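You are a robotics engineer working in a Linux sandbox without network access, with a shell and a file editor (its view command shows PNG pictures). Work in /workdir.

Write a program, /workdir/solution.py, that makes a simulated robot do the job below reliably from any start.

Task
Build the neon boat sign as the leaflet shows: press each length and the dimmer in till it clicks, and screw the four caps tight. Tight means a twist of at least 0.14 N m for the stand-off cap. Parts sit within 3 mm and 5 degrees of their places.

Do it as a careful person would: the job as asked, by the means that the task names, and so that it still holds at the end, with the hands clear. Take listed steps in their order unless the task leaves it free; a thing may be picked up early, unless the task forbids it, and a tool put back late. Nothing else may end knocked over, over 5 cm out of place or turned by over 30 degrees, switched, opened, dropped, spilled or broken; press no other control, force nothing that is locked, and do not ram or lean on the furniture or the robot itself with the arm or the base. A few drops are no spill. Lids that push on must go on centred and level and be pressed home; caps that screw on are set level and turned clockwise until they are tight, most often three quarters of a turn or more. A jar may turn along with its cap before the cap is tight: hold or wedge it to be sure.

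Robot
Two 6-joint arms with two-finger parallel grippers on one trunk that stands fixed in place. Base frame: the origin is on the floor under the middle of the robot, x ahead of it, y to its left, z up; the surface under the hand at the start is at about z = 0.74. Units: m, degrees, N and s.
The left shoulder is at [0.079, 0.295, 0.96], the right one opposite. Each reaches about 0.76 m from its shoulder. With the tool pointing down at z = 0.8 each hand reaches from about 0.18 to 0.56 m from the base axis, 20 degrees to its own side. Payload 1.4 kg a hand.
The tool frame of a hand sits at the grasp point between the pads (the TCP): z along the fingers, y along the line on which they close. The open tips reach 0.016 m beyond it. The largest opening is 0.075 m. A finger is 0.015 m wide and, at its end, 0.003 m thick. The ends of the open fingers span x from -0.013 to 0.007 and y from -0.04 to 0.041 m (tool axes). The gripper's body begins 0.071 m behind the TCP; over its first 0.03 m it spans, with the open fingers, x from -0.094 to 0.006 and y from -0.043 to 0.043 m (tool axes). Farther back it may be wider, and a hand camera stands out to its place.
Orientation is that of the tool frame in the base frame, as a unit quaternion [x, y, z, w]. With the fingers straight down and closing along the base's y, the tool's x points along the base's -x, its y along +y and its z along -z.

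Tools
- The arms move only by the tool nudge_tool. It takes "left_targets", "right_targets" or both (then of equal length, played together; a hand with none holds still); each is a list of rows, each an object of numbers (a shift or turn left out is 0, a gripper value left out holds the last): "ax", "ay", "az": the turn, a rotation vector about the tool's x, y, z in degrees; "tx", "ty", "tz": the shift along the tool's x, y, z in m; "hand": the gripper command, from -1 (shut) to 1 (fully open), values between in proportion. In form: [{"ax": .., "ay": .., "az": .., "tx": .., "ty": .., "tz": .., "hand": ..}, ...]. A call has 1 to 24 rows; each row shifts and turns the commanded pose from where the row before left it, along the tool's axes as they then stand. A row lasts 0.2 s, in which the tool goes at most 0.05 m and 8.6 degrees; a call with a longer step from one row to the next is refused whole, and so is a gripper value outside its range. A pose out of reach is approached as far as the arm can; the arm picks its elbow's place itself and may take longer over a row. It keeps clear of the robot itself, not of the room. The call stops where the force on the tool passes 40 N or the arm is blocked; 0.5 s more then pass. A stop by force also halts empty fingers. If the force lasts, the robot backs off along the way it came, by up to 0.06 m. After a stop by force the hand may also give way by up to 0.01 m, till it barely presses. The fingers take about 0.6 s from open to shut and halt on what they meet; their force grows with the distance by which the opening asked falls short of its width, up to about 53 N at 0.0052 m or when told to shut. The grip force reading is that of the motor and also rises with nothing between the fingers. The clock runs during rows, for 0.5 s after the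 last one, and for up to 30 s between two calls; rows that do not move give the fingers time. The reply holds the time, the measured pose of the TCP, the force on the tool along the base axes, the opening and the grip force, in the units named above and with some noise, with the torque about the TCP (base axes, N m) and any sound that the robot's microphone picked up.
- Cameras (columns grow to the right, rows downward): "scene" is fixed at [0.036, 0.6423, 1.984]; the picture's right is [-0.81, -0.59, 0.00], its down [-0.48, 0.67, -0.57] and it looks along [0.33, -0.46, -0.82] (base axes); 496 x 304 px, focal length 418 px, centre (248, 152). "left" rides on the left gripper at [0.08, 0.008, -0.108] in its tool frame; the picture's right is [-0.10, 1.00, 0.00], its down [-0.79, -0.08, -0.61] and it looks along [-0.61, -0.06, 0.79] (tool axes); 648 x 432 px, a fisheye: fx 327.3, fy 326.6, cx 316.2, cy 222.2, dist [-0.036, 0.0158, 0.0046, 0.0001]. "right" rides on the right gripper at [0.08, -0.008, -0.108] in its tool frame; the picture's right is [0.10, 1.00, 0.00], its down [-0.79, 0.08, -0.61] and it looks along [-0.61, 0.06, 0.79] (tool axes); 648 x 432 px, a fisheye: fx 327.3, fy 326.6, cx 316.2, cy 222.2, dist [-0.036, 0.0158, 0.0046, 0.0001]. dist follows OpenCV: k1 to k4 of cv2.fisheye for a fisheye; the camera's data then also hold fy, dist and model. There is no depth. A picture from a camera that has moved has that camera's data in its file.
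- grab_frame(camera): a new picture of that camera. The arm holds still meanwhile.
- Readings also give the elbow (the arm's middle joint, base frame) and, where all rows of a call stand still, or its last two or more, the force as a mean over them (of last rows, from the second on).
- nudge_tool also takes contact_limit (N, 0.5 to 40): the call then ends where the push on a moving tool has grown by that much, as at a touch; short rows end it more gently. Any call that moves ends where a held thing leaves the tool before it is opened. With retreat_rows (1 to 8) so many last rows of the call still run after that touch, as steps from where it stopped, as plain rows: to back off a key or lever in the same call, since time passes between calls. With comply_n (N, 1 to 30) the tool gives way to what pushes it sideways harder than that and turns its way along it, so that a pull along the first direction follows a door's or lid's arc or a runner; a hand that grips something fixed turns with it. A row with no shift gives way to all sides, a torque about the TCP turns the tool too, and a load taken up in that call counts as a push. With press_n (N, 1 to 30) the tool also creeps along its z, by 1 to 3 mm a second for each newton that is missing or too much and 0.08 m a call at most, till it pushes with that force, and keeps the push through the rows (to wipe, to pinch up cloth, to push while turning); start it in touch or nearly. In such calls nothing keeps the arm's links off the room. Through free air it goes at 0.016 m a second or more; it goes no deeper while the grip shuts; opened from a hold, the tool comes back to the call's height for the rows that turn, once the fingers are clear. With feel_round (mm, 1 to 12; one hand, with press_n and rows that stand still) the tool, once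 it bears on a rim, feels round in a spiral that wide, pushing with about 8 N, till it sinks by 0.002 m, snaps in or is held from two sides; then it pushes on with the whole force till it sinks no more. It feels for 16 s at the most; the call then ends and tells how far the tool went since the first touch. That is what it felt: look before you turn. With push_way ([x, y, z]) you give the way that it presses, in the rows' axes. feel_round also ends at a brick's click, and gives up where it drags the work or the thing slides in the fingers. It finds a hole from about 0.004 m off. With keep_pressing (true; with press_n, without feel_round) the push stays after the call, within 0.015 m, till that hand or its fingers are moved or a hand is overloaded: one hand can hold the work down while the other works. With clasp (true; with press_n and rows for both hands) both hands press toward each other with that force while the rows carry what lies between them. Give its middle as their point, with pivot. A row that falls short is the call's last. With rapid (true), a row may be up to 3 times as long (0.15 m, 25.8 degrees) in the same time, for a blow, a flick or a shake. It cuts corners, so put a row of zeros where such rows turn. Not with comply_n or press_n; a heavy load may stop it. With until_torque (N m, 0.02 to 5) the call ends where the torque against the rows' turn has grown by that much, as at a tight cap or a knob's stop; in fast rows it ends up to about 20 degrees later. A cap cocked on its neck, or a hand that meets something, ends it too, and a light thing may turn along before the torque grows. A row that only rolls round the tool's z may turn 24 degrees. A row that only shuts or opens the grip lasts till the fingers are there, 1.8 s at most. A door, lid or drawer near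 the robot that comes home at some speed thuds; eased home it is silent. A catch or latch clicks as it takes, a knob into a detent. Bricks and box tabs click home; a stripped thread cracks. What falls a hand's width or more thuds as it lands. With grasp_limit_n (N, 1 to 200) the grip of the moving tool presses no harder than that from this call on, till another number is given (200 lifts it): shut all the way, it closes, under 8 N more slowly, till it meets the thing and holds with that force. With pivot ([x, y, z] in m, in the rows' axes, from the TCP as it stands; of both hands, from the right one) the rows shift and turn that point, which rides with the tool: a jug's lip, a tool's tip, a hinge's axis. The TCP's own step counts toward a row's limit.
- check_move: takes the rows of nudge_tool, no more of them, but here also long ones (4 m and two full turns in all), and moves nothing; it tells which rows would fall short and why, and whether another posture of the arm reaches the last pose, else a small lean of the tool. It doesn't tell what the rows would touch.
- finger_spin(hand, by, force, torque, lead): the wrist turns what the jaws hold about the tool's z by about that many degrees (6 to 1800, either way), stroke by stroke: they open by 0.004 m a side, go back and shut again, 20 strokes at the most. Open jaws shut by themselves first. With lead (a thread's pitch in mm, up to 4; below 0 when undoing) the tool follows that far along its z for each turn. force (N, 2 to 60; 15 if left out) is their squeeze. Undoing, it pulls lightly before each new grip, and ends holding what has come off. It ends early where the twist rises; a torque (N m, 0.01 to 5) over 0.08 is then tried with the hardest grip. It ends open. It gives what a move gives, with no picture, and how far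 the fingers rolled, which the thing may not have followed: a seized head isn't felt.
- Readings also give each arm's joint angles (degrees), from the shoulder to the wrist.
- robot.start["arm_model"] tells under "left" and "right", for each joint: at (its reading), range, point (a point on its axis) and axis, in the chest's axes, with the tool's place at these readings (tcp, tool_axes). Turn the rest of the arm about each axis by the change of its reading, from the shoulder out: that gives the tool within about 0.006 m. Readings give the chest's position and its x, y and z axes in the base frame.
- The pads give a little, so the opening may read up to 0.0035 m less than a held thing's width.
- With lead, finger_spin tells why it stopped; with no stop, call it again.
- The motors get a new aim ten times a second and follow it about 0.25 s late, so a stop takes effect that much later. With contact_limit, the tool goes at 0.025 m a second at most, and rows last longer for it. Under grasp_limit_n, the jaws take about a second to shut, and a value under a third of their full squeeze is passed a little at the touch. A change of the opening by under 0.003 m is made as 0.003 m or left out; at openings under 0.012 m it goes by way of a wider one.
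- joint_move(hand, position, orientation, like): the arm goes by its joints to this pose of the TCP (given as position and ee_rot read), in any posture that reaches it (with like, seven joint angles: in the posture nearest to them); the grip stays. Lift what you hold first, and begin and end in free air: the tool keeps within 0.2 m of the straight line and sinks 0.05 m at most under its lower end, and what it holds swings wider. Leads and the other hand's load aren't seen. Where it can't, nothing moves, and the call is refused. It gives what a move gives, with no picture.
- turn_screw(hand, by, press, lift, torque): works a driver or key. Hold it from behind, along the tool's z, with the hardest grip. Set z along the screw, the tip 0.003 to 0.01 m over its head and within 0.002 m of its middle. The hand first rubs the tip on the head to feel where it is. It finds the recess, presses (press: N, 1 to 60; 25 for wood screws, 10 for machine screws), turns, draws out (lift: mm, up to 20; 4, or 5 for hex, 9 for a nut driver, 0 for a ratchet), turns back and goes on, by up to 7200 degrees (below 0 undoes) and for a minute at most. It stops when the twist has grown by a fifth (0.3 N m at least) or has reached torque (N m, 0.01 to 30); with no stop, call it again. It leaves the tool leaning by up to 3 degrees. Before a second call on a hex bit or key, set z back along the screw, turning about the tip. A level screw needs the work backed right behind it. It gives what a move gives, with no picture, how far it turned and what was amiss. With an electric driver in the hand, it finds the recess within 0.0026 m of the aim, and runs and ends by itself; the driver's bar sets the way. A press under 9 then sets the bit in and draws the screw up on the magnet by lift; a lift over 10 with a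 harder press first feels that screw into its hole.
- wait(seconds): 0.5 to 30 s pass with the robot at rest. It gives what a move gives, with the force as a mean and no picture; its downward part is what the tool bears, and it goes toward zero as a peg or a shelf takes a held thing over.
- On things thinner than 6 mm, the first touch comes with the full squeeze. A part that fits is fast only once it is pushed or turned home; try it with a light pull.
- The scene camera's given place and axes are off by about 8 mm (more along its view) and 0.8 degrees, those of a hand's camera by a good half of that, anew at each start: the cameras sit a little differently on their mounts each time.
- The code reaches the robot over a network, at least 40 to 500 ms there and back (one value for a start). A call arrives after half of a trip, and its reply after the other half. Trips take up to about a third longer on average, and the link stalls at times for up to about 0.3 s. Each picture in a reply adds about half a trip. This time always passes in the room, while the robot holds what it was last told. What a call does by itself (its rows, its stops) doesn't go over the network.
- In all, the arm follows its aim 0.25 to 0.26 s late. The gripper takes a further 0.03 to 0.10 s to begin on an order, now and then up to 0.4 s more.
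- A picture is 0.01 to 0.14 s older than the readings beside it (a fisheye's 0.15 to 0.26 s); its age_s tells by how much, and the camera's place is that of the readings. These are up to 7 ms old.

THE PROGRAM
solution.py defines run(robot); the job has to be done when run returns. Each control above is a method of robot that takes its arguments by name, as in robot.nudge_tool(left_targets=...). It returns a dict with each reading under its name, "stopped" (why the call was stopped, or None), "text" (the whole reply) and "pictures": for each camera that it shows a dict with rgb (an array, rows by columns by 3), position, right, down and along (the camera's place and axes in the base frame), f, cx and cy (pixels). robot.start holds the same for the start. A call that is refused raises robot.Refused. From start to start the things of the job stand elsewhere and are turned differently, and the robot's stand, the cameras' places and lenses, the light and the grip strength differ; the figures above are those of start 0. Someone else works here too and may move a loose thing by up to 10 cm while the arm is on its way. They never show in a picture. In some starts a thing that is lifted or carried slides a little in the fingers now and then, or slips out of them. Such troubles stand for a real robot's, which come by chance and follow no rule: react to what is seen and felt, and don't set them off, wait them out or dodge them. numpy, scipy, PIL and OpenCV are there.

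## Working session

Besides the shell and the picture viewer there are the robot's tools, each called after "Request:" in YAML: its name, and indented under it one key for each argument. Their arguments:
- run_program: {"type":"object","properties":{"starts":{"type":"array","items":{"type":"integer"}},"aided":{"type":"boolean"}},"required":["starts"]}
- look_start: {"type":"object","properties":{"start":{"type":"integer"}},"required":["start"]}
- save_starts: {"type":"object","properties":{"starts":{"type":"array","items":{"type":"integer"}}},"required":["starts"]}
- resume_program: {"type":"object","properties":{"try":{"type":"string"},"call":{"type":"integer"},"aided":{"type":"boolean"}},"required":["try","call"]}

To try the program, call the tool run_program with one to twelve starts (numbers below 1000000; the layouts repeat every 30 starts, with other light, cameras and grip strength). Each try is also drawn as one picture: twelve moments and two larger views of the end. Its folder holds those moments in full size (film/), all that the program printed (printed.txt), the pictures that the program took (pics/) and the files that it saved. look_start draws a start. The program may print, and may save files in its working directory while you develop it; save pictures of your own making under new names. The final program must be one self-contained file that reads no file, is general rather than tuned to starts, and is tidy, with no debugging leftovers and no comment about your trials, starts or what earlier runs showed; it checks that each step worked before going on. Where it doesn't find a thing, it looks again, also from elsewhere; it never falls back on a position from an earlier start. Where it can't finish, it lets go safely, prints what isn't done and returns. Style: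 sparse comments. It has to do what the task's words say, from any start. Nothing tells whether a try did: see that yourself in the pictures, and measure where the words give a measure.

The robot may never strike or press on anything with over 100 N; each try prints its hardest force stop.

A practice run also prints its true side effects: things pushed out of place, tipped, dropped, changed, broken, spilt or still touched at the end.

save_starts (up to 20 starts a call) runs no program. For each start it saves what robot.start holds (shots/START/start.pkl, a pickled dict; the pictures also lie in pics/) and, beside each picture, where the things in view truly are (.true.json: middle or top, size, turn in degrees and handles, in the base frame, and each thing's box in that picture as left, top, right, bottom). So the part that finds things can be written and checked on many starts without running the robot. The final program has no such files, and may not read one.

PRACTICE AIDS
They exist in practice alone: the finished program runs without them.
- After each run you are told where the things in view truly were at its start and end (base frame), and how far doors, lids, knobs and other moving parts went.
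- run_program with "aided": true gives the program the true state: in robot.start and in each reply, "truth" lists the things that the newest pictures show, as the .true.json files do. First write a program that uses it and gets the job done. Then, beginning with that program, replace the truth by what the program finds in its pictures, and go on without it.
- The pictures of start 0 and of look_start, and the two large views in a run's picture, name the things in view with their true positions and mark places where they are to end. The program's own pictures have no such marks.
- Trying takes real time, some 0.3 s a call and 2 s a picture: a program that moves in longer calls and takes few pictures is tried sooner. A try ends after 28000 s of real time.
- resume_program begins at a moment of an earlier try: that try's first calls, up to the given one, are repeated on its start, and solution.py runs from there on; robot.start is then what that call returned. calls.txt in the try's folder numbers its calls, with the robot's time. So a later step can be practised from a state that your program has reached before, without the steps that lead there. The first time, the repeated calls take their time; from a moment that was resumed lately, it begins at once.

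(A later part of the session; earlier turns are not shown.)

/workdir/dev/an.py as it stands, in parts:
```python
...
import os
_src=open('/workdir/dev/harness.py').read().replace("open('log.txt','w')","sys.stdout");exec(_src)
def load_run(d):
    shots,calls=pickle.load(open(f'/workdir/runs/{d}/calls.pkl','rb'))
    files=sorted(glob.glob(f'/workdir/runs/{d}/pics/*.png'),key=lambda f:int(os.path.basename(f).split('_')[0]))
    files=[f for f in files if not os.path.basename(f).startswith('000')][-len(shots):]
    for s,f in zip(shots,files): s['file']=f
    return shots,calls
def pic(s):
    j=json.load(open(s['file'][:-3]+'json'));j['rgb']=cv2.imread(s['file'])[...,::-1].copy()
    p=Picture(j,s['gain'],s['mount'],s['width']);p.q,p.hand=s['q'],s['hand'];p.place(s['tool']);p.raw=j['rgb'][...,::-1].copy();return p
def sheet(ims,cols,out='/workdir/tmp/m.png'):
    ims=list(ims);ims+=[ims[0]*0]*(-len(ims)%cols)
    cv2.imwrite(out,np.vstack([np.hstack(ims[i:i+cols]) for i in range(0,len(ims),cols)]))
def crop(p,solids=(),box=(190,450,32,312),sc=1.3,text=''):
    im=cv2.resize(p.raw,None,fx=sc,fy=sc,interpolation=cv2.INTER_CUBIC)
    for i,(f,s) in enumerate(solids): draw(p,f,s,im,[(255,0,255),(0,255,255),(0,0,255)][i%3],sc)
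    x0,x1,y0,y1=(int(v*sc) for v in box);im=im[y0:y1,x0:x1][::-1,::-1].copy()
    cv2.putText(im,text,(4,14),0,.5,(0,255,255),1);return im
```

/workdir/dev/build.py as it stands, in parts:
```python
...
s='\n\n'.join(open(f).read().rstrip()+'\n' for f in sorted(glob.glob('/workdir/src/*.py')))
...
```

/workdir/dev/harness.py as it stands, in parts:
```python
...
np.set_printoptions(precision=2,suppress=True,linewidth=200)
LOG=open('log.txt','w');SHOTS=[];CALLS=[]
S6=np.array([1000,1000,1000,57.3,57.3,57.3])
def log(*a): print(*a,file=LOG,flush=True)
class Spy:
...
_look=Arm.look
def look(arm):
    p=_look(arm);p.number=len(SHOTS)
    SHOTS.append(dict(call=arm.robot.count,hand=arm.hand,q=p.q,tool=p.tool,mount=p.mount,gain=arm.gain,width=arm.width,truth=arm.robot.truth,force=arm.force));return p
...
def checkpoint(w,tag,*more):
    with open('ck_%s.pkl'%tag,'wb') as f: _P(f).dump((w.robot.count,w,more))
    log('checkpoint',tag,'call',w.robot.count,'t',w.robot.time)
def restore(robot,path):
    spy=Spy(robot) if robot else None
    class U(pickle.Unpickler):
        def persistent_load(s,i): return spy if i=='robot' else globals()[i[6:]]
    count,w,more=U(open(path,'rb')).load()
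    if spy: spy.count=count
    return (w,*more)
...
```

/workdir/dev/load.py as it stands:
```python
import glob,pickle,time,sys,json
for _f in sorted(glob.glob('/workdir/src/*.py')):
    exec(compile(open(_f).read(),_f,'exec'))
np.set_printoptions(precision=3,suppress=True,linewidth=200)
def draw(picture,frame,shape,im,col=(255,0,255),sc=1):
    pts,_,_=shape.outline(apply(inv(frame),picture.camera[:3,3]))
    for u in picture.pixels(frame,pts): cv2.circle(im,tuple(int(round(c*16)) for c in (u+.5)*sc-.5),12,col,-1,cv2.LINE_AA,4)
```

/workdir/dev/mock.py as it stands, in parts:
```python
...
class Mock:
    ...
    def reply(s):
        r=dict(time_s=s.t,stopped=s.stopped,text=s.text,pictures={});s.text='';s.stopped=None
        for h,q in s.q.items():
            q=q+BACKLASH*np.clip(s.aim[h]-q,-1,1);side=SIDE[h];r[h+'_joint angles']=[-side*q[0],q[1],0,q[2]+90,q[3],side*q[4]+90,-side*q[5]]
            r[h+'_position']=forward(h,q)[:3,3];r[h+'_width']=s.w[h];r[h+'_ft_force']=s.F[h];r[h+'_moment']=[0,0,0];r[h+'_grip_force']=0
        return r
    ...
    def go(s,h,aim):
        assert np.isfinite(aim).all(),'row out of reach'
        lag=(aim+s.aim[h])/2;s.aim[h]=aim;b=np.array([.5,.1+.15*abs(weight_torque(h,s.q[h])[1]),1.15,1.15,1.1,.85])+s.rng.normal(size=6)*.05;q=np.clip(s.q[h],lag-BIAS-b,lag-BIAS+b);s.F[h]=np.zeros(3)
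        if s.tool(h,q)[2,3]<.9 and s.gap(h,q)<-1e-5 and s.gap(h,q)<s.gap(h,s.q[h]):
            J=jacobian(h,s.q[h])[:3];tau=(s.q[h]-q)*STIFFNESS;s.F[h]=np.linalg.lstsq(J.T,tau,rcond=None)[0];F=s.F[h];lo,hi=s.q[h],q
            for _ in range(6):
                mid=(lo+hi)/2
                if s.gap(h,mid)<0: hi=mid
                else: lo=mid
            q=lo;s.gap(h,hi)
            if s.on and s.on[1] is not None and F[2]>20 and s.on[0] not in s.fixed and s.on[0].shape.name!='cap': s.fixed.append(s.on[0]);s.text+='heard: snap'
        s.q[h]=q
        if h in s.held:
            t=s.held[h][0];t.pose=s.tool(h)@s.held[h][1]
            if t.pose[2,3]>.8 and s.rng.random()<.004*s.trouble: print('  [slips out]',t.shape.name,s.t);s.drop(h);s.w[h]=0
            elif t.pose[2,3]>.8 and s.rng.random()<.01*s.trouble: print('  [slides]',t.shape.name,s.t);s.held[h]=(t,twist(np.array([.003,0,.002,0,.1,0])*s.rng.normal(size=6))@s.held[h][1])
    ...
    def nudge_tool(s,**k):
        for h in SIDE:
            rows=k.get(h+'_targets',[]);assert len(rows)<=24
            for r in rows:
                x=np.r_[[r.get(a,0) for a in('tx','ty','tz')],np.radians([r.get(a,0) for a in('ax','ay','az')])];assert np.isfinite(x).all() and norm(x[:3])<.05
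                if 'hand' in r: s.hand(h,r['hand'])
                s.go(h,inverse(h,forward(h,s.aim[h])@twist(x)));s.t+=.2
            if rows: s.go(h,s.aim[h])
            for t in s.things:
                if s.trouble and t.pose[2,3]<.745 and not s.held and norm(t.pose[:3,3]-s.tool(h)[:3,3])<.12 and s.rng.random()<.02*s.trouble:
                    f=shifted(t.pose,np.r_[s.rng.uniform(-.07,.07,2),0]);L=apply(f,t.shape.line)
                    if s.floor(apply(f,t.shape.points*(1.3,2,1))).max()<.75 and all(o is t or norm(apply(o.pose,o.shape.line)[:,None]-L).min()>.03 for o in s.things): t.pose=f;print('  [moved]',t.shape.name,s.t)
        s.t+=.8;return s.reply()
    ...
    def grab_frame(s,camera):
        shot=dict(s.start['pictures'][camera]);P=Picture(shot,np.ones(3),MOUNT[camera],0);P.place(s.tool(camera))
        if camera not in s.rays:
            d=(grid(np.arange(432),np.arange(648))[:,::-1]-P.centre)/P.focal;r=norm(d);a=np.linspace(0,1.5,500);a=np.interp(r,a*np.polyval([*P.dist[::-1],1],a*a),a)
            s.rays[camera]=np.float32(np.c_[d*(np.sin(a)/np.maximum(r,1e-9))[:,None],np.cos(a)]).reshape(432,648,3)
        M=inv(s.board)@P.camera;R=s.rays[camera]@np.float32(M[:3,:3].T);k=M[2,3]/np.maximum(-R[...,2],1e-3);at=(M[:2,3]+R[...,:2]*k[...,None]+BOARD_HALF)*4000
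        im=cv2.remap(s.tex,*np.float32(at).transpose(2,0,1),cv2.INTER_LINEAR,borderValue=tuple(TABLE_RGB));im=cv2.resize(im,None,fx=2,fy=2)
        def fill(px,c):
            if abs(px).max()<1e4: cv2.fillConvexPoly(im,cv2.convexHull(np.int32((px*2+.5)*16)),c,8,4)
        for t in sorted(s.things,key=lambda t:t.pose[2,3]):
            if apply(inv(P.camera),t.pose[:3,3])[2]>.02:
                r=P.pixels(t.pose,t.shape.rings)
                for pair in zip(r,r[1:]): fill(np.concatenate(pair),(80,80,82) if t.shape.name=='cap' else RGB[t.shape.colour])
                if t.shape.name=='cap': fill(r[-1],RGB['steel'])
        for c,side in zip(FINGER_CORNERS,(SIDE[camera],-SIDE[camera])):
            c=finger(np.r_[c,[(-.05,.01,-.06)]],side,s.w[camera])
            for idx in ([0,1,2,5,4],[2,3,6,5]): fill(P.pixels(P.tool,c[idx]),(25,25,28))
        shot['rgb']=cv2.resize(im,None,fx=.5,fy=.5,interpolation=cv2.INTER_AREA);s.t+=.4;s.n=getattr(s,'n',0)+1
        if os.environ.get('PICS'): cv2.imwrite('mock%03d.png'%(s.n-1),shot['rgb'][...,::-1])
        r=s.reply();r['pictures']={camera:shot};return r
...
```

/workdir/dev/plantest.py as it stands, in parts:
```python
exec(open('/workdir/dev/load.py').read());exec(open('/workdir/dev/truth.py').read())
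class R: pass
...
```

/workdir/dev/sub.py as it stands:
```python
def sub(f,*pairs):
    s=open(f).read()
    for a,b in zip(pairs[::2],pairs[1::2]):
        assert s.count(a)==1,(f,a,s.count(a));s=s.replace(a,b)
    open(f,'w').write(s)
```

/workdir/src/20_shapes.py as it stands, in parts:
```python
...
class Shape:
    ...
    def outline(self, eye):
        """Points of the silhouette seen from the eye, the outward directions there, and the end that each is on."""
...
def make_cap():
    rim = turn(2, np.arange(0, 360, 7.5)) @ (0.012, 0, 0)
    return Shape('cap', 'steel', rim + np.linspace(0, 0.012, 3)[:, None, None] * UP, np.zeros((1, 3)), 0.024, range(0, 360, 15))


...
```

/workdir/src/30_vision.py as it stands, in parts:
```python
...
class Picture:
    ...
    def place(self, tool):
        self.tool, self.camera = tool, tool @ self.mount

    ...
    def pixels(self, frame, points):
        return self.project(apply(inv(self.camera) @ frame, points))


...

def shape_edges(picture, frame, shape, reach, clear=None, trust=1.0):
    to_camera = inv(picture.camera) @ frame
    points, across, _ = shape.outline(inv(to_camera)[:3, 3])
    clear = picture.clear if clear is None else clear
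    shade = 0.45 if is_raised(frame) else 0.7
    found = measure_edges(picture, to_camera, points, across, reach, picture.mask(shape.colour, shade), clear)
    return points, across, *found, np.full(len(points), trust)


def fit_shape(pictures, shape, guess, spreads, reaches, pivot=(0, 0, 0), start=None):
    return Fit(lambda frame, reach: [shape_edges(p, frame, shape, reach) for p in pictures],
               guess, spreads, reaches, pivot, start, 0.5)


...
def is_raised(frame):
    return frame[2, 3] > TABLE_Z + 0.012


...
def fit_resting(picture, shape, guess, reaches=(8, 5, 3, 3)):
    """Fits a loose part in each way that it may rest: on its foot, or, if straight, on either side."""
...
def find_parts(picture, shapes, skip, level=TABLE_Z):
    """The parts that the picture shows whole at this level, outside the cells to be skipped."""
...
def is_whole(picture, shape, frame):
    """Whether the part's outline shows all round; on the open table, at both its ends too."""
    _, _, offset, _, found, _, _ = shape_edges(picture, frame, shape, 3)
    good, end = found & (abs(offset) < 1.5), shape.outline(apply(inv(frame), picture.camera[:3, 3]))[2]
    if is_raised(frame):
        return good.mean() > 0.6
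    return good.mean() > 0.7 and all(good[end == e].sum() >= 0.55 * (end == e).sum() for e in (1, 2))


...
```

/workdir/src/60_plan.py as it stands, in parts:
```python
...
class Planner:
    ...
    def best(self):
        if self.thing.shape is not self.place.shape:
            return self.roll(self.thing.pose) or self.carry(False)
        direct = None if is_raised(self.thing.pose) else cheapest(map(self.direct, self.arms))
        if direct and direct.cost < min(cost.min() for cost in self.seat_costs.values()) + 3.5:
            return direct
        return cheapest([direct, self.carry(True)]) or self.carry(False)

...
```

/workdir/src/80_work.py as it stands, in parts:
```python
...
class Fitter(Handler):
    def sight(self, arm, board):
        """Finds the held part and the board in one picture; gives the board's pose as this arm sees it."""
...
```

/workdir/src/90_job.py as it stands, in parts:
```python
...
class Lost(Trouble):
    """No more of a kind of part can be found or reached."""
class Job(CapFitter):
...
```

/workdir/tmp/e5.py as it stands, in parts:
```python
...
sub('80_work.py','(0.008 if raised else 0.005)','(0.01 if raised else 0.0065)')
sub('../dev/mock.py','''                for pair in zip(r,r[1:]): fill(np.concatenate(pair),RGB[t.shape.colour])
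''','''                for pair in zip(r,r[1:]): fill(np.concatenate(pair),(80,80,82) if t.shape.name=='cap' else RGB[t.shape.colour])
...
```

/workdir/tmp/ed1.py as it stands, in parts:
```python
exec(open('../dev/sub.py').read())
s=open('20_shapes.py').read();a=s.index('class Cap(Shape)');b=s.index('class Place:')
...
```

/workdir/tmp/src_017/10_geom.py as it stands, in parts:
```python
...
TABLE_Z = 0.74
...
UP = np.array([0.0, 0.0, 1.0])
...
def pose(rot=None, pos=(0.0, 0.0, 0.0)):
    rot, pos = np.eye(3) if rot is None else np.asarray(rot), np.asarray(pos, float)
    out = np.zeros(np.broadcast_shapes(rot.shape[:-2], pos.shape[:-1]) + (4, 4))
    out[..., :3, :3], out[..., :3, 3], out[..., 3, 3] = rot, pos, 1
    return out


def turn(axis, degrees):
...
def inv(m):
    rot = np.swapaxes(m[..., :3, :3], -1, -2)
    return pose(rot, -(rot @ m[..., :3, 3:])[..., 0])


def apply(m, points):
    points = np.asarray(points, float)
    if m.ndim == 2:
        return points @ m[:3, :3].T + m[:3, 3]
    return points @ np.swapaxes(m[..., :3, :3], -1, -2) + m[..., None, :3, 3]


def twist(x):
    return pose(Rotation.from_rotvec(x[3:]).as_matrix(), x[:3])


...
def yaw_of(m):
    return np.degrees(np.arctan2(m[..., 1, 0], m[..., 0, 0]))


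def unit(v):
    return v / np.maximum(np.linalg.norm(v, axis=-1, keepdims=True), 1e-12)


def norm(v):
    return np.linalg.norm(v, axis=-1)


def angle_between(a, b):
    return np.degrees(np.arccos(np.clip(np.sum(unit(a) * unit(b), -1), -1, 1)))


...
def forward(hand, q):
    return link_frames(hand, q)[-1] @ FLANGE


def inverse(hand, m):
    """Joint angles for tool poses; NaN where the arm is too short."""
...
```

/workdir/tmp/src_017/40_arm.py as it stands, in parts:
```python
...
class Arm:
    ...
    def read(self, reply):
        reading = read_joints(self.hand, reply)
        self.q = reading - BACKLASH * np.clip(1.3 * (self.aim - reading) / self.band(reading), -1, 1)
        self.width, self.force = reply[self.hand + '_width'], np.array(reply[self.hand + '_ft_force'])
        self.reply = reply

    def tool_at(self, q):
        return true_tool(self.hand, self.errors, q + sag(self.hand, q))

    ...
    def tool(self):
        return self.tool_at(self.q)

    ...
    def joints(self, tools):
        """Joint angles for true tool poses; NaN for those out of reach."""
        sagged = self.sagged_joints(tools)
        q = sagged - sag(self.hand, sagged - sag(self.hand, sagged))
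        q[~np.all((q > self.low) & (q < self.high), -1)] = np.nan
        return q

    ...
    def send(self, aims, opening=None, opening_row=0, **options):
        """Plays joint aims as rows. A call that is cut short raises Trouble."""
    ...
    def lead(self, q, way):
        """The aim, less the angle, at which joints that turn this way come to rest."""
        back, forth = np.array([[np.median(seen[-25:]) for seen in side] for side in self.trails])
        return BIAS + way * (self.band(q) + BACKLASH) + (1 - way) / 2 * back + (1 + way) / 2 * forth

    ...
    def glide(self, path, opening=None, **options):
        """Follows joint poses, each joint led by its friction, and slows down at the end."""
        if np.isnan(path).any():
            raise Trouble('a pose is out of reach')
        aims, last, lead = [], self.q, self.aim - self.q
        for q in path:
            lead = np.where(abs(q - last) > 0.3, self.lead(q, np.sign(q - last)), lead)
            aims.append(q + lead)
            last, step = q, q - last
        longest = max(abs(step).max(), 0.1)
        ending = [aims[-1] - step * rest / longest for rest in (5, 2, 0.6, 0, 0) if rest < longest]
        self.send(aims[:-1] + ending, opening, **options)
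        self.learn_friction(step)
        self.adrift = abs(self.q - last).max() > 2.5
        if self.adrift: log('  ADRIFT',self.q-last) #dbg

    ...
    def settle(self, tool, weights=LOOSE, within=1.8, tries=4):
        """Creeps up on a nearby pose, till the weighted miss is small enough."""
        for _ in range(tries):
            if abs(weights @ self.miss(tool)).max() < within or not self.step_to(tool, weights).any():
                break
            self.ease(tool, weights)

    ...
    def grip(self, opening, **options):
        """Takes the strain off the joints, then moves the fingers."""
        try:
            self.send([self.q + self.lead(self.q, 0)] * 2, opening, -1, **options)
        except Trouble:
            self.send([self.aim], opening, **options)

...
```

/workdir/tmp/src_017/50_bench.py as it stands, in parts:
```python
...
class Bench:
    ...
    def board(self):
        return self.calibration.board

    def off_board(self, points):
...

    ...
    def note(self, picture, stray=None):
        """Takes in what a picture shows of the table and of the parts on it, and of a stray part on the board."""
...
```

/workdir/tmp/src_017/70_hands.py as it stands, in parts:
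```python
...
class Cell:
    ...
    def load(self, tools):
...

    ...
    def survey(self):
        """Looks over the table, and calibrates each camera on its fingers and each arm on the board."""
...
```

```bash
cd /workdir; python3 - <<'E'
exec(open('dev/sub.py').read())
sub('src/40_arm.py',"        if np.isnan(path).any():\n","        if not len(path) or np.isnan(path).any():\n")
sub('dev/mock.py',"                s.go(h,inverse(h,forward(h,s.aim[h])@twist(x)));s.t+=.2\n","""                s.free='until_torque' in k or any(v[0].shape.name=='cap' and id(v[0]) in s.turned for v in s.held.values())
                s.go(h,inverse(h,forward(h,s.aim[h])@twist(x)));s.t+=.2
                if 'until_torque' in k and h in s.held:
                    i=id(s.held[h][0]);s.turned[i]=s.turned.get(i,0)+np.degrees(norm(x[3:]))
                    if s.turned[i]>970: s.stopped='the torque grew by the amount asked';s.aim[h]=s.q[h].copy();break
""","if s.tool(h,q)[2,3]<.9 and s.gap","if not getattr(s,'free',0) and s.tool(h,q)[2,3]<.9 and s.gap",
"fill(np.concatenate(pair),(80,80,82) if","fill(np.concatenate(pair),(115,118,116) if")
open('dev/harness.py','a').write('''def cap_height(job,board,place):
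    p=job.busy.last_picture;g=board@place.seat;f=fit_shape([p],place.shape,g,(.0002,.0002,.004,1,1,1),(8,5,3,3))
    return 'pic %d h %.1f (%.2f)'%(p.number,1000*(inv(g)@f.pose)[2,3],f.share)
def probe(*a): pass
def groups(job):
    out={}
    for p in job.bench.places: out.setdefault(p.shape,[]).append(p)
    return list(out.values())
''')
sub('dev/harness.py',"p=_look(arm);p.number=len(SHOTS)","p=_look(arm);p.number=len(SHOTS);LAST[:]=[p]","SHOTS=[];","SHOTS=[];LAST=[];","p=job.busy.last_picture;","p=LAST[0];")
E
cat > dev/x10.py <<'E'
class Enough(Exception): pass
_adv=Job.advance
def advance(job,places):
    if job.robot.time>job.limit or open('log.txt').read().count('TROUBLE')>8: raise Enough
    if job.only_roll and all(t.shape is t.shape.upright for t in job.bench.things if t.shape.upright is places[0].shape): raise Lost('rolled')
    checkpoint(job,'c%d'%job.robot.count)
    _adv(job,places)
Job.advance=advance
def probe(job,arm,board,place,tools,opening):
    job.probes+=1
    for force,steps in ((24,9),(200,9))[:job.probes]:
        arm.settle(board@tools[0],ABOUT_CAP,1,3);arm.grip(0,grasp_limit_n=force);start=arm.tool;axis=board@place.seat;arm.sound=''
        log('  PROBE',force,arm.reply[arm.hand+'_grip_force'],arm.width)
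        q0=arm.q;way=np.sign(arm.joints(axis@pose(turn(2,-10))@inv(axis)@start)-q0)
        for k in range(1,steps+1):
            try: arm.send([arm.joints(axis@pose(turn(2,-1.5*k))@inv(axis)@start)+arm.lead(q0,way)]*2)
            except Trouble as t: log('   stop',t);break
            log('   cmd %.1f got %.1f'%(1.5*k,-yaw_of(arm.tool@inv(start))),'M',arm.reply[arm.hand+'_moment'],'F',arm.force,'crack' in arm.sound)
        arm.grip(opening);b=job.sight(arm,board);log('  after probe',cap_height(job,b,place),'board yaw %.2f'%(yaw_of(b)-yaw_of(board)));board=b
@guarded
def run(robot):
    key=round(robot.start['left_position'][0],4);log('key',key)
    robot=Spy(robot);job=Job(robot);job.survey();checkpoint(job,'survey');job.limit=640;job.probes=0
    log([(t.shape.name,t.pose[:2,3].round(3).tolist()) for t in job.bench.things])
    G=groups(job)
    studs=sorted(G[-1],key=lambda p:(job.bench.board@p.seat)[0,3]+.1*(job.bench.board@p.seat)[1,3])
    try:
        job.only_roll=True
        for i in (10,9,4,2,3,7):
            if job.robot.time<190: job.fill(G[i])
        job.only_roll=False
        job.fill(studs[3:]);job.fill(studs[1:2]);job.fill(studs[2:3])
    except Enough: pass
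E
python3 dev/build.py dev/harness.py dev/x10.py; (for s in 0 3; do OMP_NUM_THREADS=1 python3 dev/mock.py $s & done; wait); grep -E "MOVE|CAP|stroke|TROUBLE|ROLLED|Error|FOOT|off " tmp/m0/log.txt | cut -c1-220 | head -60
```

```text
2210 lines
t 730 cpu 46 fixed 0
t 653 cpu 53 fixed 0
  FOOT 24 eye [ -51.35 -111.08  131.98] [13.2, 0.3] False
MOVE short gleam left cost 0.0 roll None from [0.55 0.43 0.74] to [ 0.11 -0.08] hold [ 2.13  6.87 28.98] tilt 12 t 93.60000000000049 call 55
  ROLLED
  FOOT 28 eye [ 85.76 106.67 116.71] [0.4, 25.3] False
MOVE long gleam left cost 1.1 roll None from [0.64 0.19 0.74] to [ 0.11 -0.05] hold [-6.17  4.64 28.27] tilt 41 t 111.60000000000063 call 67
TROUBLE the long gleam rests on another side than expected 
  FOOT 32 eye [ 86.13 106.19 116.93] [0.4, 25.6] False
MOVE long gleam left cost 2.6 roll None from [0.64 0.19 0.74] to [ 0.11 -0.05] hold [-6.17  4.64 28.27] tilt 41 t 132.80000000000064 call 80
TROUBLE the long gleam rests on another side than expected 
  FOOT 36 eye [ 86.67 106.55 116.41] [0.4, 25.5] True
MOVE long gleam left cost 0.6 roll None from [0.64 0.19 0.74] to [ 0.11 -0.05] hold [ 1.55  7.51 28.9 ] tilt 33 t 153.40000000000015 call 93
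  ROLLED
  FOOT 40 eye [146.5   69.56  78.08] [0.4, 32.9] False
MOVE pennant left cost 6.5 carry [ 0.3  -0.05] from [0.74 0.37 0.74] to [-0.03  0.11] hold [-15.03  -2.02  17.8 ] tilt 47 t 171.99999999999966 call 105
MOVE pennant left cost 0.0 roll None from [ 0.29 -0.05  0.74] to [-0.03  0.11] hold [ 5.48  7.76 28.  ] tilt 0 t 195.99999999999898 call 119
TROUBLE the pennant rests on another side than expected 
  FOOT 48 eye [-35.55 114.6  134.3 ] [0.3, 15.7] False
MOVE pennant right cost 0.0 roll None from [ 0.29 -0.05  0.74] to [-0.03  0.11] hold [-0.86 10.39 28.  ] tilt 0 t 221.19999999999817 call 132
TROUBLE the pennant rests on another side than expected 
  FOOT 52 eye [-36.03 114.2  134.06] [0.2, 16.2] True
MOVE pennant left cost 0.0 roll None from [ 0.3  -0.05  0.74] to [-0.03  0.11] hold [ 3.65  7.27 28.  ] tilt 0 t 238.39999999999776 call 144
  ROLLED
MOVE cap right cost 3.5 seat None from [ 0.56 -0.51  0.74] to [-0.16  0.12] hold [-5.92  4.3  17.8 ] tilt 47 t 259.99999999999704 call 155
  off [ 0.97  0.97  0.97 -0.77 -0.77 -0.77  0.99  0.99  0.99] F [-0.4  -0.31  0.39] []
CAP left [-0.16  0.12] stroke 112.5 tilt 33 open 0.042 t 290.199999999996 call 173
  stroke 112 False sum 0 pic 63 h -0.3 (1.00) miss [ 0.36  0.31 -0.88] [ 0.36  0.31 -0.88] w 23.7 F [0. 0. 0.] M [0, 0, 0] board [490.02 -49.37] -89.9 t 312.7999999999951
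  stroke 112 False sum 112 pic 64 h 0.0 (0.00) miss [0.13 0.34 0.14] [0.13 0.34 0.14] w 23.7 F [0. 0. 0.] M [0, 0, 0] board [490.01 -49.32] -90.0 t 324.99999999999466
  stroke 113 False sum 225 pic 65 h -0.3 (1.00) miss [-0.29 -0.46 -0.37] [-0.29 -0.46 -0.37] w 23.7 F [0. 0. 0.] M [0, 0, 0] board [490.01 -49.44] -89.9 t 337.59999999999417
  stroke 112 False sum 338 pic 66 h -3.6 (0.02) miss [0.4  0.05 0.52] [0.4  0.05 0.52] w 23.7 F [0. 0. 0.] M [0, 0, 0] board [490.14 -49.43] -89.9 t 350.1999999999937
  stroke 113 False sum 450 pic 67 h 0.0 (0.02) miss [-0.1  -0.22 -0.35] [-0.1  -0.22 -0.35] w 23.7 F [0. 0. 0.] M [0, 0, 0] board [490.16 -49.49] -89.9 t 362.7999999999932
  stroke 112 False sum 563 pic 68 h -0.3 (1.00) miss [-0.23 -0.03  0.28] [-0.23 -0.03  0.28] w 23.7 F [0. 0. 0.] M [0, 0, 0] board [489.93 -49.37] -90.0 t 375.1999999999927
  stroke 113 False sum 675 pic 69 h 1.2 (0.02) miss [-0.31  0.17 -0.58] [-0.31  0.17 -0.58] w 23.7 F [0. 0. 0.] M [0, 0, 0] board [489.96 -49.41] -89.9 t 387.39999999999225
  stroke 113 False sum 788 pic 70 h -0.3 (1.00) miss [0.04 0.37 0.58] [0.04 0.37 0.58] w 23.7 F [0. 0. 0.] M [0, 0, 0] board [489.98 -49.38] -89.9 t 399.79999999999177
  stroke 56 True sum 900 pic 71 h -0.0 (0.00) miss [-0.04 -0.31 -0.47] [-0.04 -0.31 -0.47] w 23.7 F [0. 0. 0.] M [0, 0, 0] board [490.   -49.47] -90.0 t 409.7999999999914
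  stroke 3 True sum 956 pic 72 h -0.3 (1.00) miss [-0.4  -0.07 -0.29] [-0.4  -0.07 -0.29] w 23.7 F [0. 0. 0.] M [0, 0, 0] board [489.87 -49.41] -90.0 t 418.79999999999126
MOVE cap right cost 0.0 seat None from [ 0.3  -0.59  0.74] to [-0.16 -0.12] hold [-1.49  1.65 19.4 ] tilt 12 t 440.99999999999096 call 245
  off [ 2.04  2.04  2.04 -1.64 -1.64 -1.64  1.16  1.16  1.16] F [-0.21 -0.28  0.7 ] []
CAP left [-0.16 -0.12] stroke 142.5 tilt 0 open 0.042 t 472.3999999999899 call 264
  stroke 143 False sum 0 pic 81 h -0.0 (1.00) miss [-1.48 -1.46 -0.38] [-1.48 -1.46 -0.38] w 23.7 F [0. 0. 0.] M [0, 0, 0] board [488.04 -51.35] -90.1 t 493.9999999999891
  stroke 143 False sum 143 pic 82 h -0.0 (1.00) miss [ 0.07  1.4  -0.64] [ 0.07  1.4  -0.64] w 23.7 F [0. 0. 0.] M [0, 0, 0] board [487.88 -51.44] -90.2 t 507.79999999998853
  stroke 142 False sum 285 pic 83 h 2.6 (1.00) miss [ 1.21  1.84 -0.23] [ 1.21  1.84 -0.23] w 23.7 F [0. 0. 0.] M [0, 0, 0] board [487.97 -51.32] -90.2 t 521.5999999999897
  stroke 143 False sum 428 pic 84 h -0.0 (1.00) miss [0.9  0.19 0.13] [0.9  0.19 0.13] w 23.7 F [0. 0. 0.] M [0, 0, 0] board [487.95 -51.34] -90.2 t 535.3999999999918
  stroke 142 False sum 570 pic 85 h -0.1 (1.00) miss [ 0.05  1.51 -0.41] [ 0.05  1.51 -0.41] w 23.7 F [0. 0. 0.] M [0, 0, 0] board [487.92 -51.35] -90.2 t 549.1999999999939
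  stroke 143 False sum 713 pic 86 h -0.1 (1.00) miss [ 0.37  0.5  -0.17] [ 0.37  0.5  -0.17] w 23.7 F [0. 0. 0.] M [0, 0, 0] board [487.9  -51.36] -90.2 t 562.999999999996
  stroke 101 True sum 855 pic 87 h -0.1 (1.00) miss [0.65 0.42 0.12] [0.65 0.42 0.12] w 23.7 F [0. 0. 0.] M [0, 0, 0] board [487.93 -51.35] -90.2 t 574.9999999999977
  stroke 3 True sum 956 pic 88 h -0.0 (1.00) miss [ 0.11  0.68 -0.14] [ 0.11  0.68 -0.14] w 23.7 F [0. 0. 0.] M [0, 0, 0] board [487.94 -51.33] -90.2 t 585.1999999999986
MOVE cap right cost 0.3 seat None from [ 0.31 -0.64  0.74] to [0.16 0.12] hold [-2.04  3.53 19.56] tilt 24 t 629.6000000000015 call 341
  off [ 0.38  0.38  0.38 -2.02 -2.02 -2.02  1.13  1.13  1.13] F [-0.51 -0.09  0.74] []
```

```bash
cd /workdir; cat dev/replay.py | head -40; cat > tmp/c5.py <<'E'
exec(open('/workdir/dev/an.py').read())
class Cap(Shape): pass
for d in sys.argv[1:]:
    shots,calls=load_run(d)
    job,=restore(None,'runs/%s/ck_survey.pkl'%d)[:1]
    old=[t for t in job.bench.things]
    b=Bench(job.calibration);n=0;per=[]
    for s in shots:
        if s['call']>job.robot.count if job.robot else s['call']>52: break
        s['mount']=job.arms[s['hand']].mount;s['gain']=s['gain'];p=pic(s);p.place(job.arms[p.hand].tool_at(p.q))
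        if abs(p.camera[2,3])>0: 
            f=find_parts(p,[b.places[-1].shape],b.off_board(b.cells)<.003);per.append(len(f));b.note(p)
    caps=[t for t in b.things if t.shape.name=='cap'];oc=[t for t in old if t.shape.name=='cap']
    print(d,len(b.things),len(old),'caps',len(caps),len(oc),per,[round(1000*min(norm(t.pose[:2,3]-o.pose[:2,3]) for o in oc),1) for t in caps])
E
for d in 017_start0 017_start2 017_start3 017_start4 017_start6; do OMP_NUM_THREADS=1 python3 tmp/c5.py $d & done; wait; nproc; ls runs
```

```text
# replays a recorded run through the program that made it: G=load(run); patch G.*; play(G,run)
import pickle,glob,os,json,cv2,types,sys,numpy as np
class Done(BaseException): pass
class Replay:
    class Refused(Exception): pass
    def __init__(s,d,upto=1e9):
        d='/workdir/runs/'+d;s.shots,s.calls=pickle.load(open(d+'/calls.pkl','rb'));s.i=0;s.n=0;s.upto=upto
        s.files=[f for f in sorted(glob.glob(d+'/pics/*.png'),key=lambda f:int(os.path.basename(f).split('_')[0])) if not os.path.basename(f).startswith('000')][-len(s.shots):]
        s.start=pickle.load(open(d+'/start.pkl','rb')) if os.path.exists(d+'/start.pkl') else pickle.load(open('/workdir/shots/%s/start.pkl'%d.split('start')[1],'rb'))
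    def __getattr__(s,name):
        if name.startswith('_'): raise AttributeError(name)
        def call(**k):
            if s.i>=min(len(s.calls),s.upto): raise Done
            c=s.calls[s.i];s.i+=1
            if c[1]!=name: print('DIVERGED at',c[0],c[1],name);raise Done
            r=dict(c[3],pictures={})
            if name=='grab_frame':
                f=s.files[s.n];j=json.load(open(f[:-3]+'json'));j['rgb']=cv2.imread(f)[...,::-1].copy();r['pictures']={k['camera']:j};r['truth']=s.shots[s.n]['truth'];s.n+=1
            return r
        return call
def load(d):
    os.makedirs('/workdir/tmp/rp',exist_ok=True);os.chdir('/workdir/tmp/rp');G=types.ModuleType('sol');sys.modules['sol']=G
    exec(compile(open('/workdir/runs/%s/solution.py'%d).read(),'sol.py','exec'),G.__dict__);return G
def play(G,d,upto=1e9):
    try: G.run(Replay(d,upto))
    except Done: pass
017_start3 19 20 caps 4 5 [0, 0, 0, 0, 0, 0, 0, 0, 0, 1, 0, 0, 2, 1, 0, 3, 0, 0, 0, 0, 0, 0, 0] [np.float64(2.2), np.float64(1.7), np.float64(1.6), np.float64(0.1)]
017_start2 17 21 caps 1 5 [0, 0, 0, 0, 0, 0, 0, 0, 0, 1, 0, 0, 1, 0, 0, 0, 0, 0, 0, 0, 0, 0, 0, 0] [np.float64(1.2)]
017_start6 19 20 caps 3 4 [0, 0, 0, 0, 0, 1, 0, 1, 0, 0, 0, 0, 1, 0, 2, 1, 2, 0, 1, 0, 0, 1, 0, 0] [np.float64(1.3), np.float64(2.3), np.float64(0.2)]
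017_start0 20 21 caps 4 5 [0, 0, 0, 0, 0, 0, 0, 0, 0, 1, 0, 0, 0, 1, 0, 0, 1, 0, 1, 1, 0, 0, 0, 1] [np.float64(0.4), np.float64(4.5), np.float64(1.9), np.float64(2.1)]
017_start4 20 21 caps 4 5 [0, 0, 0, 0, 0, 0, 0, 1, 0, 2, 0, 0, 1, 1, 1, 0, 0, 2, 1, 0, 0, 0, 2, 0] [np.float64(2.3), np.float64(0.9), np.float64(2.7), np.float64(0.9)]
2
002_start1
004_start0
005_start0
005_start2
005_start9
006_start0
006_start17
006_start19
006_start22
006_start3
006_start4
006_start6
006_start8
007_start0
007_start2
008_start0
008_start2
009_start0
009_start2
010_start0
011_start0
012_start0
013_start0
013_start2
014_start0
014_start2
015_start0
015_start2
015_start3
015_start4
016_start0
016_start2
016_start3
016_start4
016_start6
017_start0
017_start2
017_start3
017_start4
017_start6
```

```bash
cd /workdir; cat > tmp/c6.py <<'E'
exec(open('/workdir/dev/an.py').read())
class Cap(Shape): pass
ims=[];cap=make_cap()
for d in sys.argv[1:]:
    shots,calls=load_run(d)
    job,=restore(None,'runs/%s/ck_survey.pkl'%d)[:1]
    oc=[t for t in job.bench.things if t.shape.name=='cap'];k=0
    for n,s in enumerate(shots):
        if s['call']>52: break
        s['mount']=job.arms[s['hand']].mount;p=None
        for t in oc:
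            eye=(job.arms[s['hand']].tool_at(s['q'])@s['mount'])[:3,3]
            if norm(eye-t.pose[:3,3])>.5: continue
            if p is None: p=pic(s);p.place(job.arms[p.hand].tool_at(p.q))
            u=p.pixels(t.pose,np.array([[0,0,.006]]))[0].astype(int)
            if not(25<u[0]<620 and 25<u[1]<405) or not p.clear[u[1],u[0]]: continue
            (_,f),=fit_resting(p,cap,t.pose)
            _,_,off,_,found,_,_=shape_edges(p,f.pose,cap,3);good=found&(abs(off)<1.5);end=cap.outline(apply(inv(f.pose),p.camera[:3,3]))[2]
            im=crop(p,[(f.pose,cap)] if k%2 else [],(u[0]-24,u[0]+24,u[1]-24,u[1]+24),3.3,'%s:%d %.2f %.2f'%(d[-1],n,good[end==1].mean(),good[end==2].mean()))[:156,:156];k+=1
            cv2.putText(im,'%.2f z%.0f'%(norm(eye-t.pose[:3,3]),1000*(f.pose[2,3]-TABLE_Z)),(4,150),0,.5,(0,255,255),1);ims.append(im)
sheet(ims[:48],8)
E
python3 tmp/c6.py 017_start2 017_start6
```

```text
(no output)
```

View /workdir/tmp/m.png

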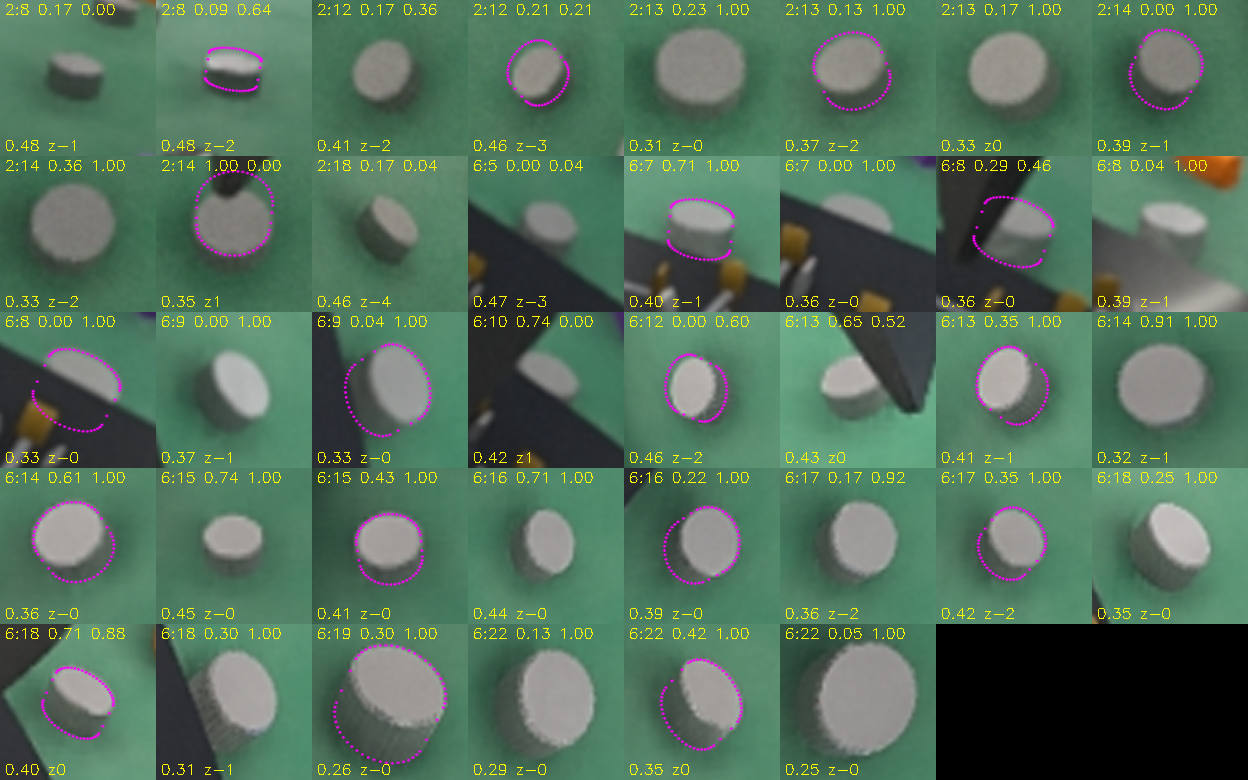

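```bash
cd /workdir; python3 - <<'E'
exec(open('dev/sub.py').read())
sub('src/30_vision.py','''def shape_edges(picture, frame, shape, reach, clear=None, trust=1.0):
    to_camera = inv(picture.camera) @ frame
    points, across, _ = shape.outline(inv(to_camera)[:3, 3])
''','''def outline_in(picture, frame, shape):
    eye = apply(inv(frame), picture.camera[:3, 3])
    if shape.name == 'cap' and not is_raised(frame):  # its side mirrors the table, so only its top stands out
        rim = shape.rings[-1]
        return rim, unit(np.cross(np.cross(UP, rim), eye - rim)), np.zeros(len(rim))
    return shape.outline(eye)


def shape_edges(picture, frame, shape, reach, clear=None, trust=1.0):
    to_camera = inv(picture.camera) @ frame
    points, across, _ = outline_in(picture, frame, shape)
''',"shape.outline(apply(inv(frame), picture.camera[:3, 3]))[2]","outline_in(picture, frame, shape)[2]")
sub('dev/load.py',"shape.outline(apply(inv(frame),picture.camera[:3,3]))","outline_in(picture,frame,shape)")
sub('tmp/c5.py',"for t in caps])","for t in caps],[t.pose[:2,3].round(2).tolist() for t in caps],[(t.shape.name,t.pose[:2,3].round(2).tolist()) for t in b.things if t.shape.name in('dimmer',)])","round(1000*min(norm(t.pose[:2,3]-o.pose[:2,3]) for o in oc),1)","round(float(1000*min(norm(t.pose[:2,3]-o.pose[:2,3]) for o in oc)),1)")
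E
for d in 017_start0 017_start2 017_start3 017_start4 017_start6; do OMP_NUM_THREADS=1 python3 tmp/c5.py $d & done; wait; grep -h "^\[(" runs/017_start*/log.txt | grep -o "('cap', \[[^]]*\])" | tr '\n' ' '
```

```text
017_start0 22 21 caps 6 5 [2, 0, 1, 2, 0, 0, 1, 1, 0, 2, 0, 1, 2, 5, 3, 0, 2, 2, 1, 1, 0, 1, 1, 1] [184.6, 0.8, 0.2, 0.1, 1.9, 1.9] [[0.53, -0.7], [0.71, -0.7], [0.7, -0.55], [0.5, -0.43], [0.57, -0.27], [0.67, -0.12]] [('dimmer', [0.34, 0.26])]
017_start3 19 20 caps 4 5 [0, 0, 0, 1, 0, 0, 0, 0, 0, 1, 0, 0, 2, 4, 2, 3, 0, 1, 0, 1, 0, 0, 1] [0.0, 0.1, 0.1, 0.2] [[0.54, -0.72], [0.51, -0.65], [0.52, -0.58], [0.57, -0.48]] [('dimmer', [0.37, 0.26])]
017_start2 20 21 caps 4 5 [0, 0, 0, 0, 0, 0, 0, 0, 0, 0, 0, 0, 3, 4, 3, 0, 0, 1, 1, 0, 0, 0, 0, 0] [0.2, 0.1, 0.0, 0.2] [[0.51, -0.52], [0.63, -0.41], [0.49, -0.4], [0.55, -0.37]] [('dimmer', [0.26, 0.46])]
017_start4 21 21 caps 5 5 [0, 0, 0, 0, 1, 0, 0, 1, 1, 3, 0, 0, 3, 4, 3, 1, 1, 2, 2, 0, 0, 0, 3, 0] [0.5, 0.2, 0.2, 0.6, 1.3] [[0.71, -0.7], [0.47, -0.43], [0.57, -0.38], [0.79, -0.27], [0.43, -0.29]] [('dimmer', [0.44, 0.48])]
017_start6 22 20 caps 6 4 [0, 0, 0, 0, 2, 3, 0, 2, 2, 2, 0, 0, 4, 1, 2, 3, 4, 3, 3, 1, 0, 1, 3, 0] [0.3, 430.9, 63.5, 1.7, 1.2, 0.6] [[0.71, -0.44], [0.32, -0.64], [0.6, -0.17], [0.58, -0.23], [0.47, -0.23], [0.4, -0.21]] [('dimmer', [0.38, 0.34])]
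('cap', [0.712, -0.701]) ('cap', [0.697, -0.551]) ('cap', [0.498, -0.428]) ('cap', [0.575, -0.275]) ('cap', [0.666, -0.121]) ('cap', [0.795, -0.557]) ('cap', [0.51, -0.519]) ('cap', [0.632, -0.41]) ('cap', [0.486, -0.399]) ('cap', [0.553, -0.371]) ('cap', [0.539, -0.717]) ('cap', [0.806, -0.71]) ('cap', [0.507, -0.654]) ('cap', [0.519, -0.575]) ('cap', [0.566, -0.481]) ('cap', [0.711, -0.698]) ('cap', [0.466, -0.425]) ('cap', [0.57, -0.38]) ('cap', [0.426, -0.291]) ('cap', [0.786, -0.271]) ('cap', [0.706, -0.444]) ('cap', [0.473, -0.234]) ('cap', [0.58, -0.227]) ('cap', [0.402, -0.209]) 
```

```bash
cd /workdir; cat > tmp/c7.py <<'E'
exec(open('/workdir/dev/an.py').read())
class Cap(Shape): pass
ims=[];cap=make_cap()
for d,pts in (('017_start0',[(.712,-.701),(.53,-.7),(.697,-.551),(.666,-.121)]),('017_start4',[(.711,-.698),(.786,-.271)]),('017_start2',[(.795,-.557)]),('017_start3',[(.806,-.71)]),('017_start6',[(.32,-.64),(.6,-.17)])):
    shots,calls=load_run(d)
    job,=restore(None,'runs/%s/ck_survey.pkl'%d)[:1]
    for xy in pts:
        at=np.r_[xy,TABLE_Z];best=[]
        for n,s in enumerate(shots):
            if s['call']>52: break
            cam=job.arms[s['hand']].tool_at(s['q'])@job.arms[s['hand']].mount
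            if angle_between(at-cam[:3,3],cam[:3,2])<50: best.append((norm(cam[:3,3]-at),n))
        k=0
        for _,n in sorted(best):
            s=shots[n];s['mount']=job.arms[s['hand']].mount;p=pic(s);p.place(job.arms[p.hand].tool_at(p.q))
            u=p.pixels(np.eye(4),at[None])[0].astype(int)
            if not(50<u[0]<598 and 50<u[1]<382) or not p.clear[u[1],u[0]]: continue
            ims.append(crop(p,[],(u[0]-50,u[0]+50,u[1]-50,u[1]+50),2,'%s:%d %s'%(d[-1],n,xy)));k+=1
            if k==2: break
sheet(ims,6)
E
python3 tmp/c7.py
```

```text
(no output)
```

View /workdir/tmp/m.png

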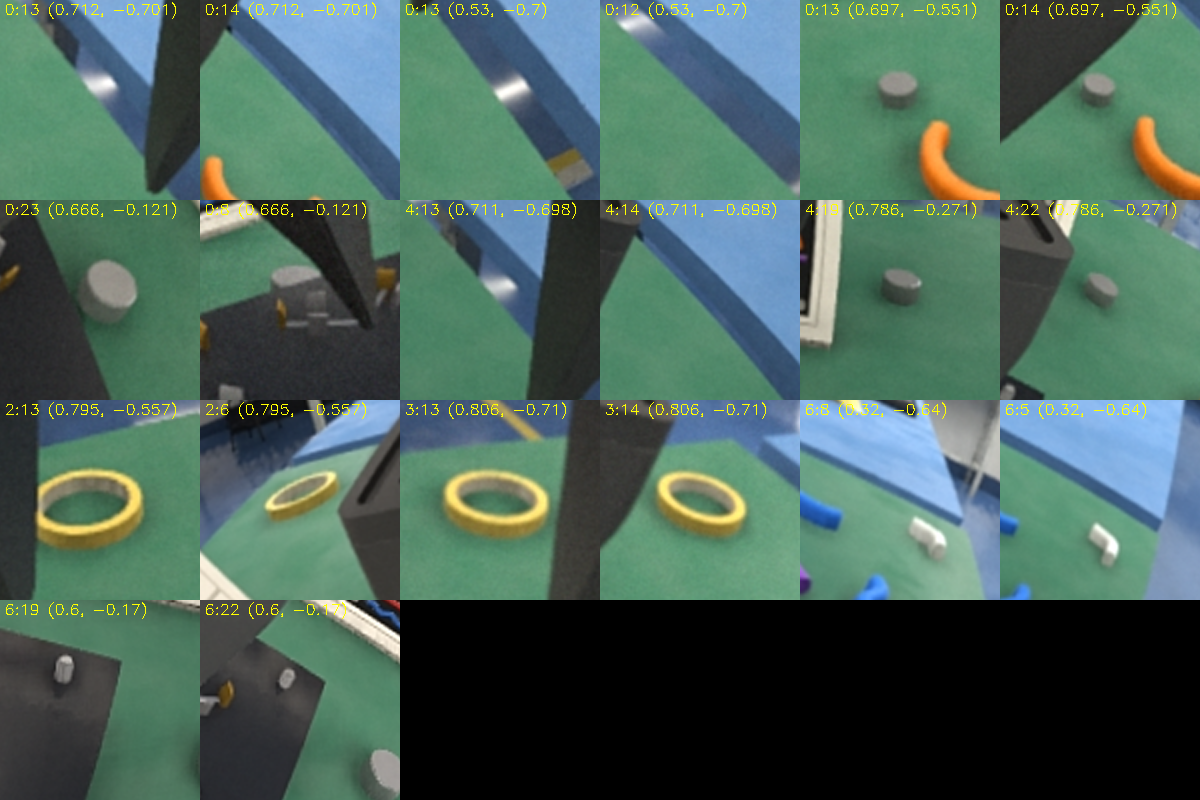

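```bash
cd /workdir; python3 - <<'E'
exec(open('dev/sub.py').read())
sub('src/30_vision.py',"    return good.mean() > 0.7 and all(","    return good.mean() > (0.87 if shape.name == 'cap' else 0.7) and all(")
E
for d in 017_start0 017_start2 017_start3 017_start4 017_start6; do OMP_NUM_THREADS=1 python3 tmp/c5.py $d & done; wait; python3 dev/build.py dev/harness.py dev/x10.py
```

```text
017_start3 19 20 caps 4 5 [0, 0, 0, 0, 0, 0, 0, 0, 0, 1, 0, 0, 2, 4, 2, 3, 0, 0, 0, 1, 0, 0, 1] [0.0, 0.1, 0.1, 0.2] [[0.54, -0.72], [0.51, -0.65], [0.52, -0.58], [0.57, -0.48]] [('dimmer', [0.37, 0.26])]
017_start2 20 21 caps 4 5 [0, 0, 0, 0, 0, 0, 0, 0, 0, 0, 0, 0, 3, 4, 2, 0, 0, 1, 1, 0, 0, 0, 0, 0] [0.2, 0.1, 0.0, 1.3] [[0.51, -0.52], [0.63, -0.41], [0.49, -0.4], [0.55, -0.37]] [('dimmer', [0.26, 0.46])]
017_start0 21 21 caps 5 5 [0, 0, 1, 0, 0, 0, 1, 1, 0, 2, 0, 1, 2, 4, 3, 0, 2, 2, 1, 0, 0, 0, 1, 0] [1.7, 0.8, 0.2, 0.1, 2.5] [[0.67, -0.12], [0.71, -0.7], [0.7, -0.55], [0.5, -0.43], [0.57, -0.27]] [('dimmer', [0.34, 0.26])]
017_start6 20 20 caps 4 4 [0, 0, 0, 0, 0, 1, 0, 1, 0, 2, 0, 0, 4, 1, 2, 2, 2, 3, 3, 0, 0, 0, 2, 0] [0.3, 0.0, 1.2, 0.6] [[0.71, -0.44], [0.58, -0.23], [0.47, -0.23], [0.4, -0.21]] [('dimmer', [0.38, 0.34])]
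017_start4 21 21 caps 5 5 [0, 0, 0, 0, 0, 0, 0, 1, 1, 3, 0, 0, 3, 4, 2, 1, 1, 2, 2, 0, 0, 0, 1, 0] [0.5, 0.2, 0.2, 2.3, 1.3] [[0.71, -0.7], [0.47, -0.43], [0.57, -0.38], [0.79, -0.27], [0.43, -0.29]] [('dimmer', [0.44, 0.48])]
2218 lines
```

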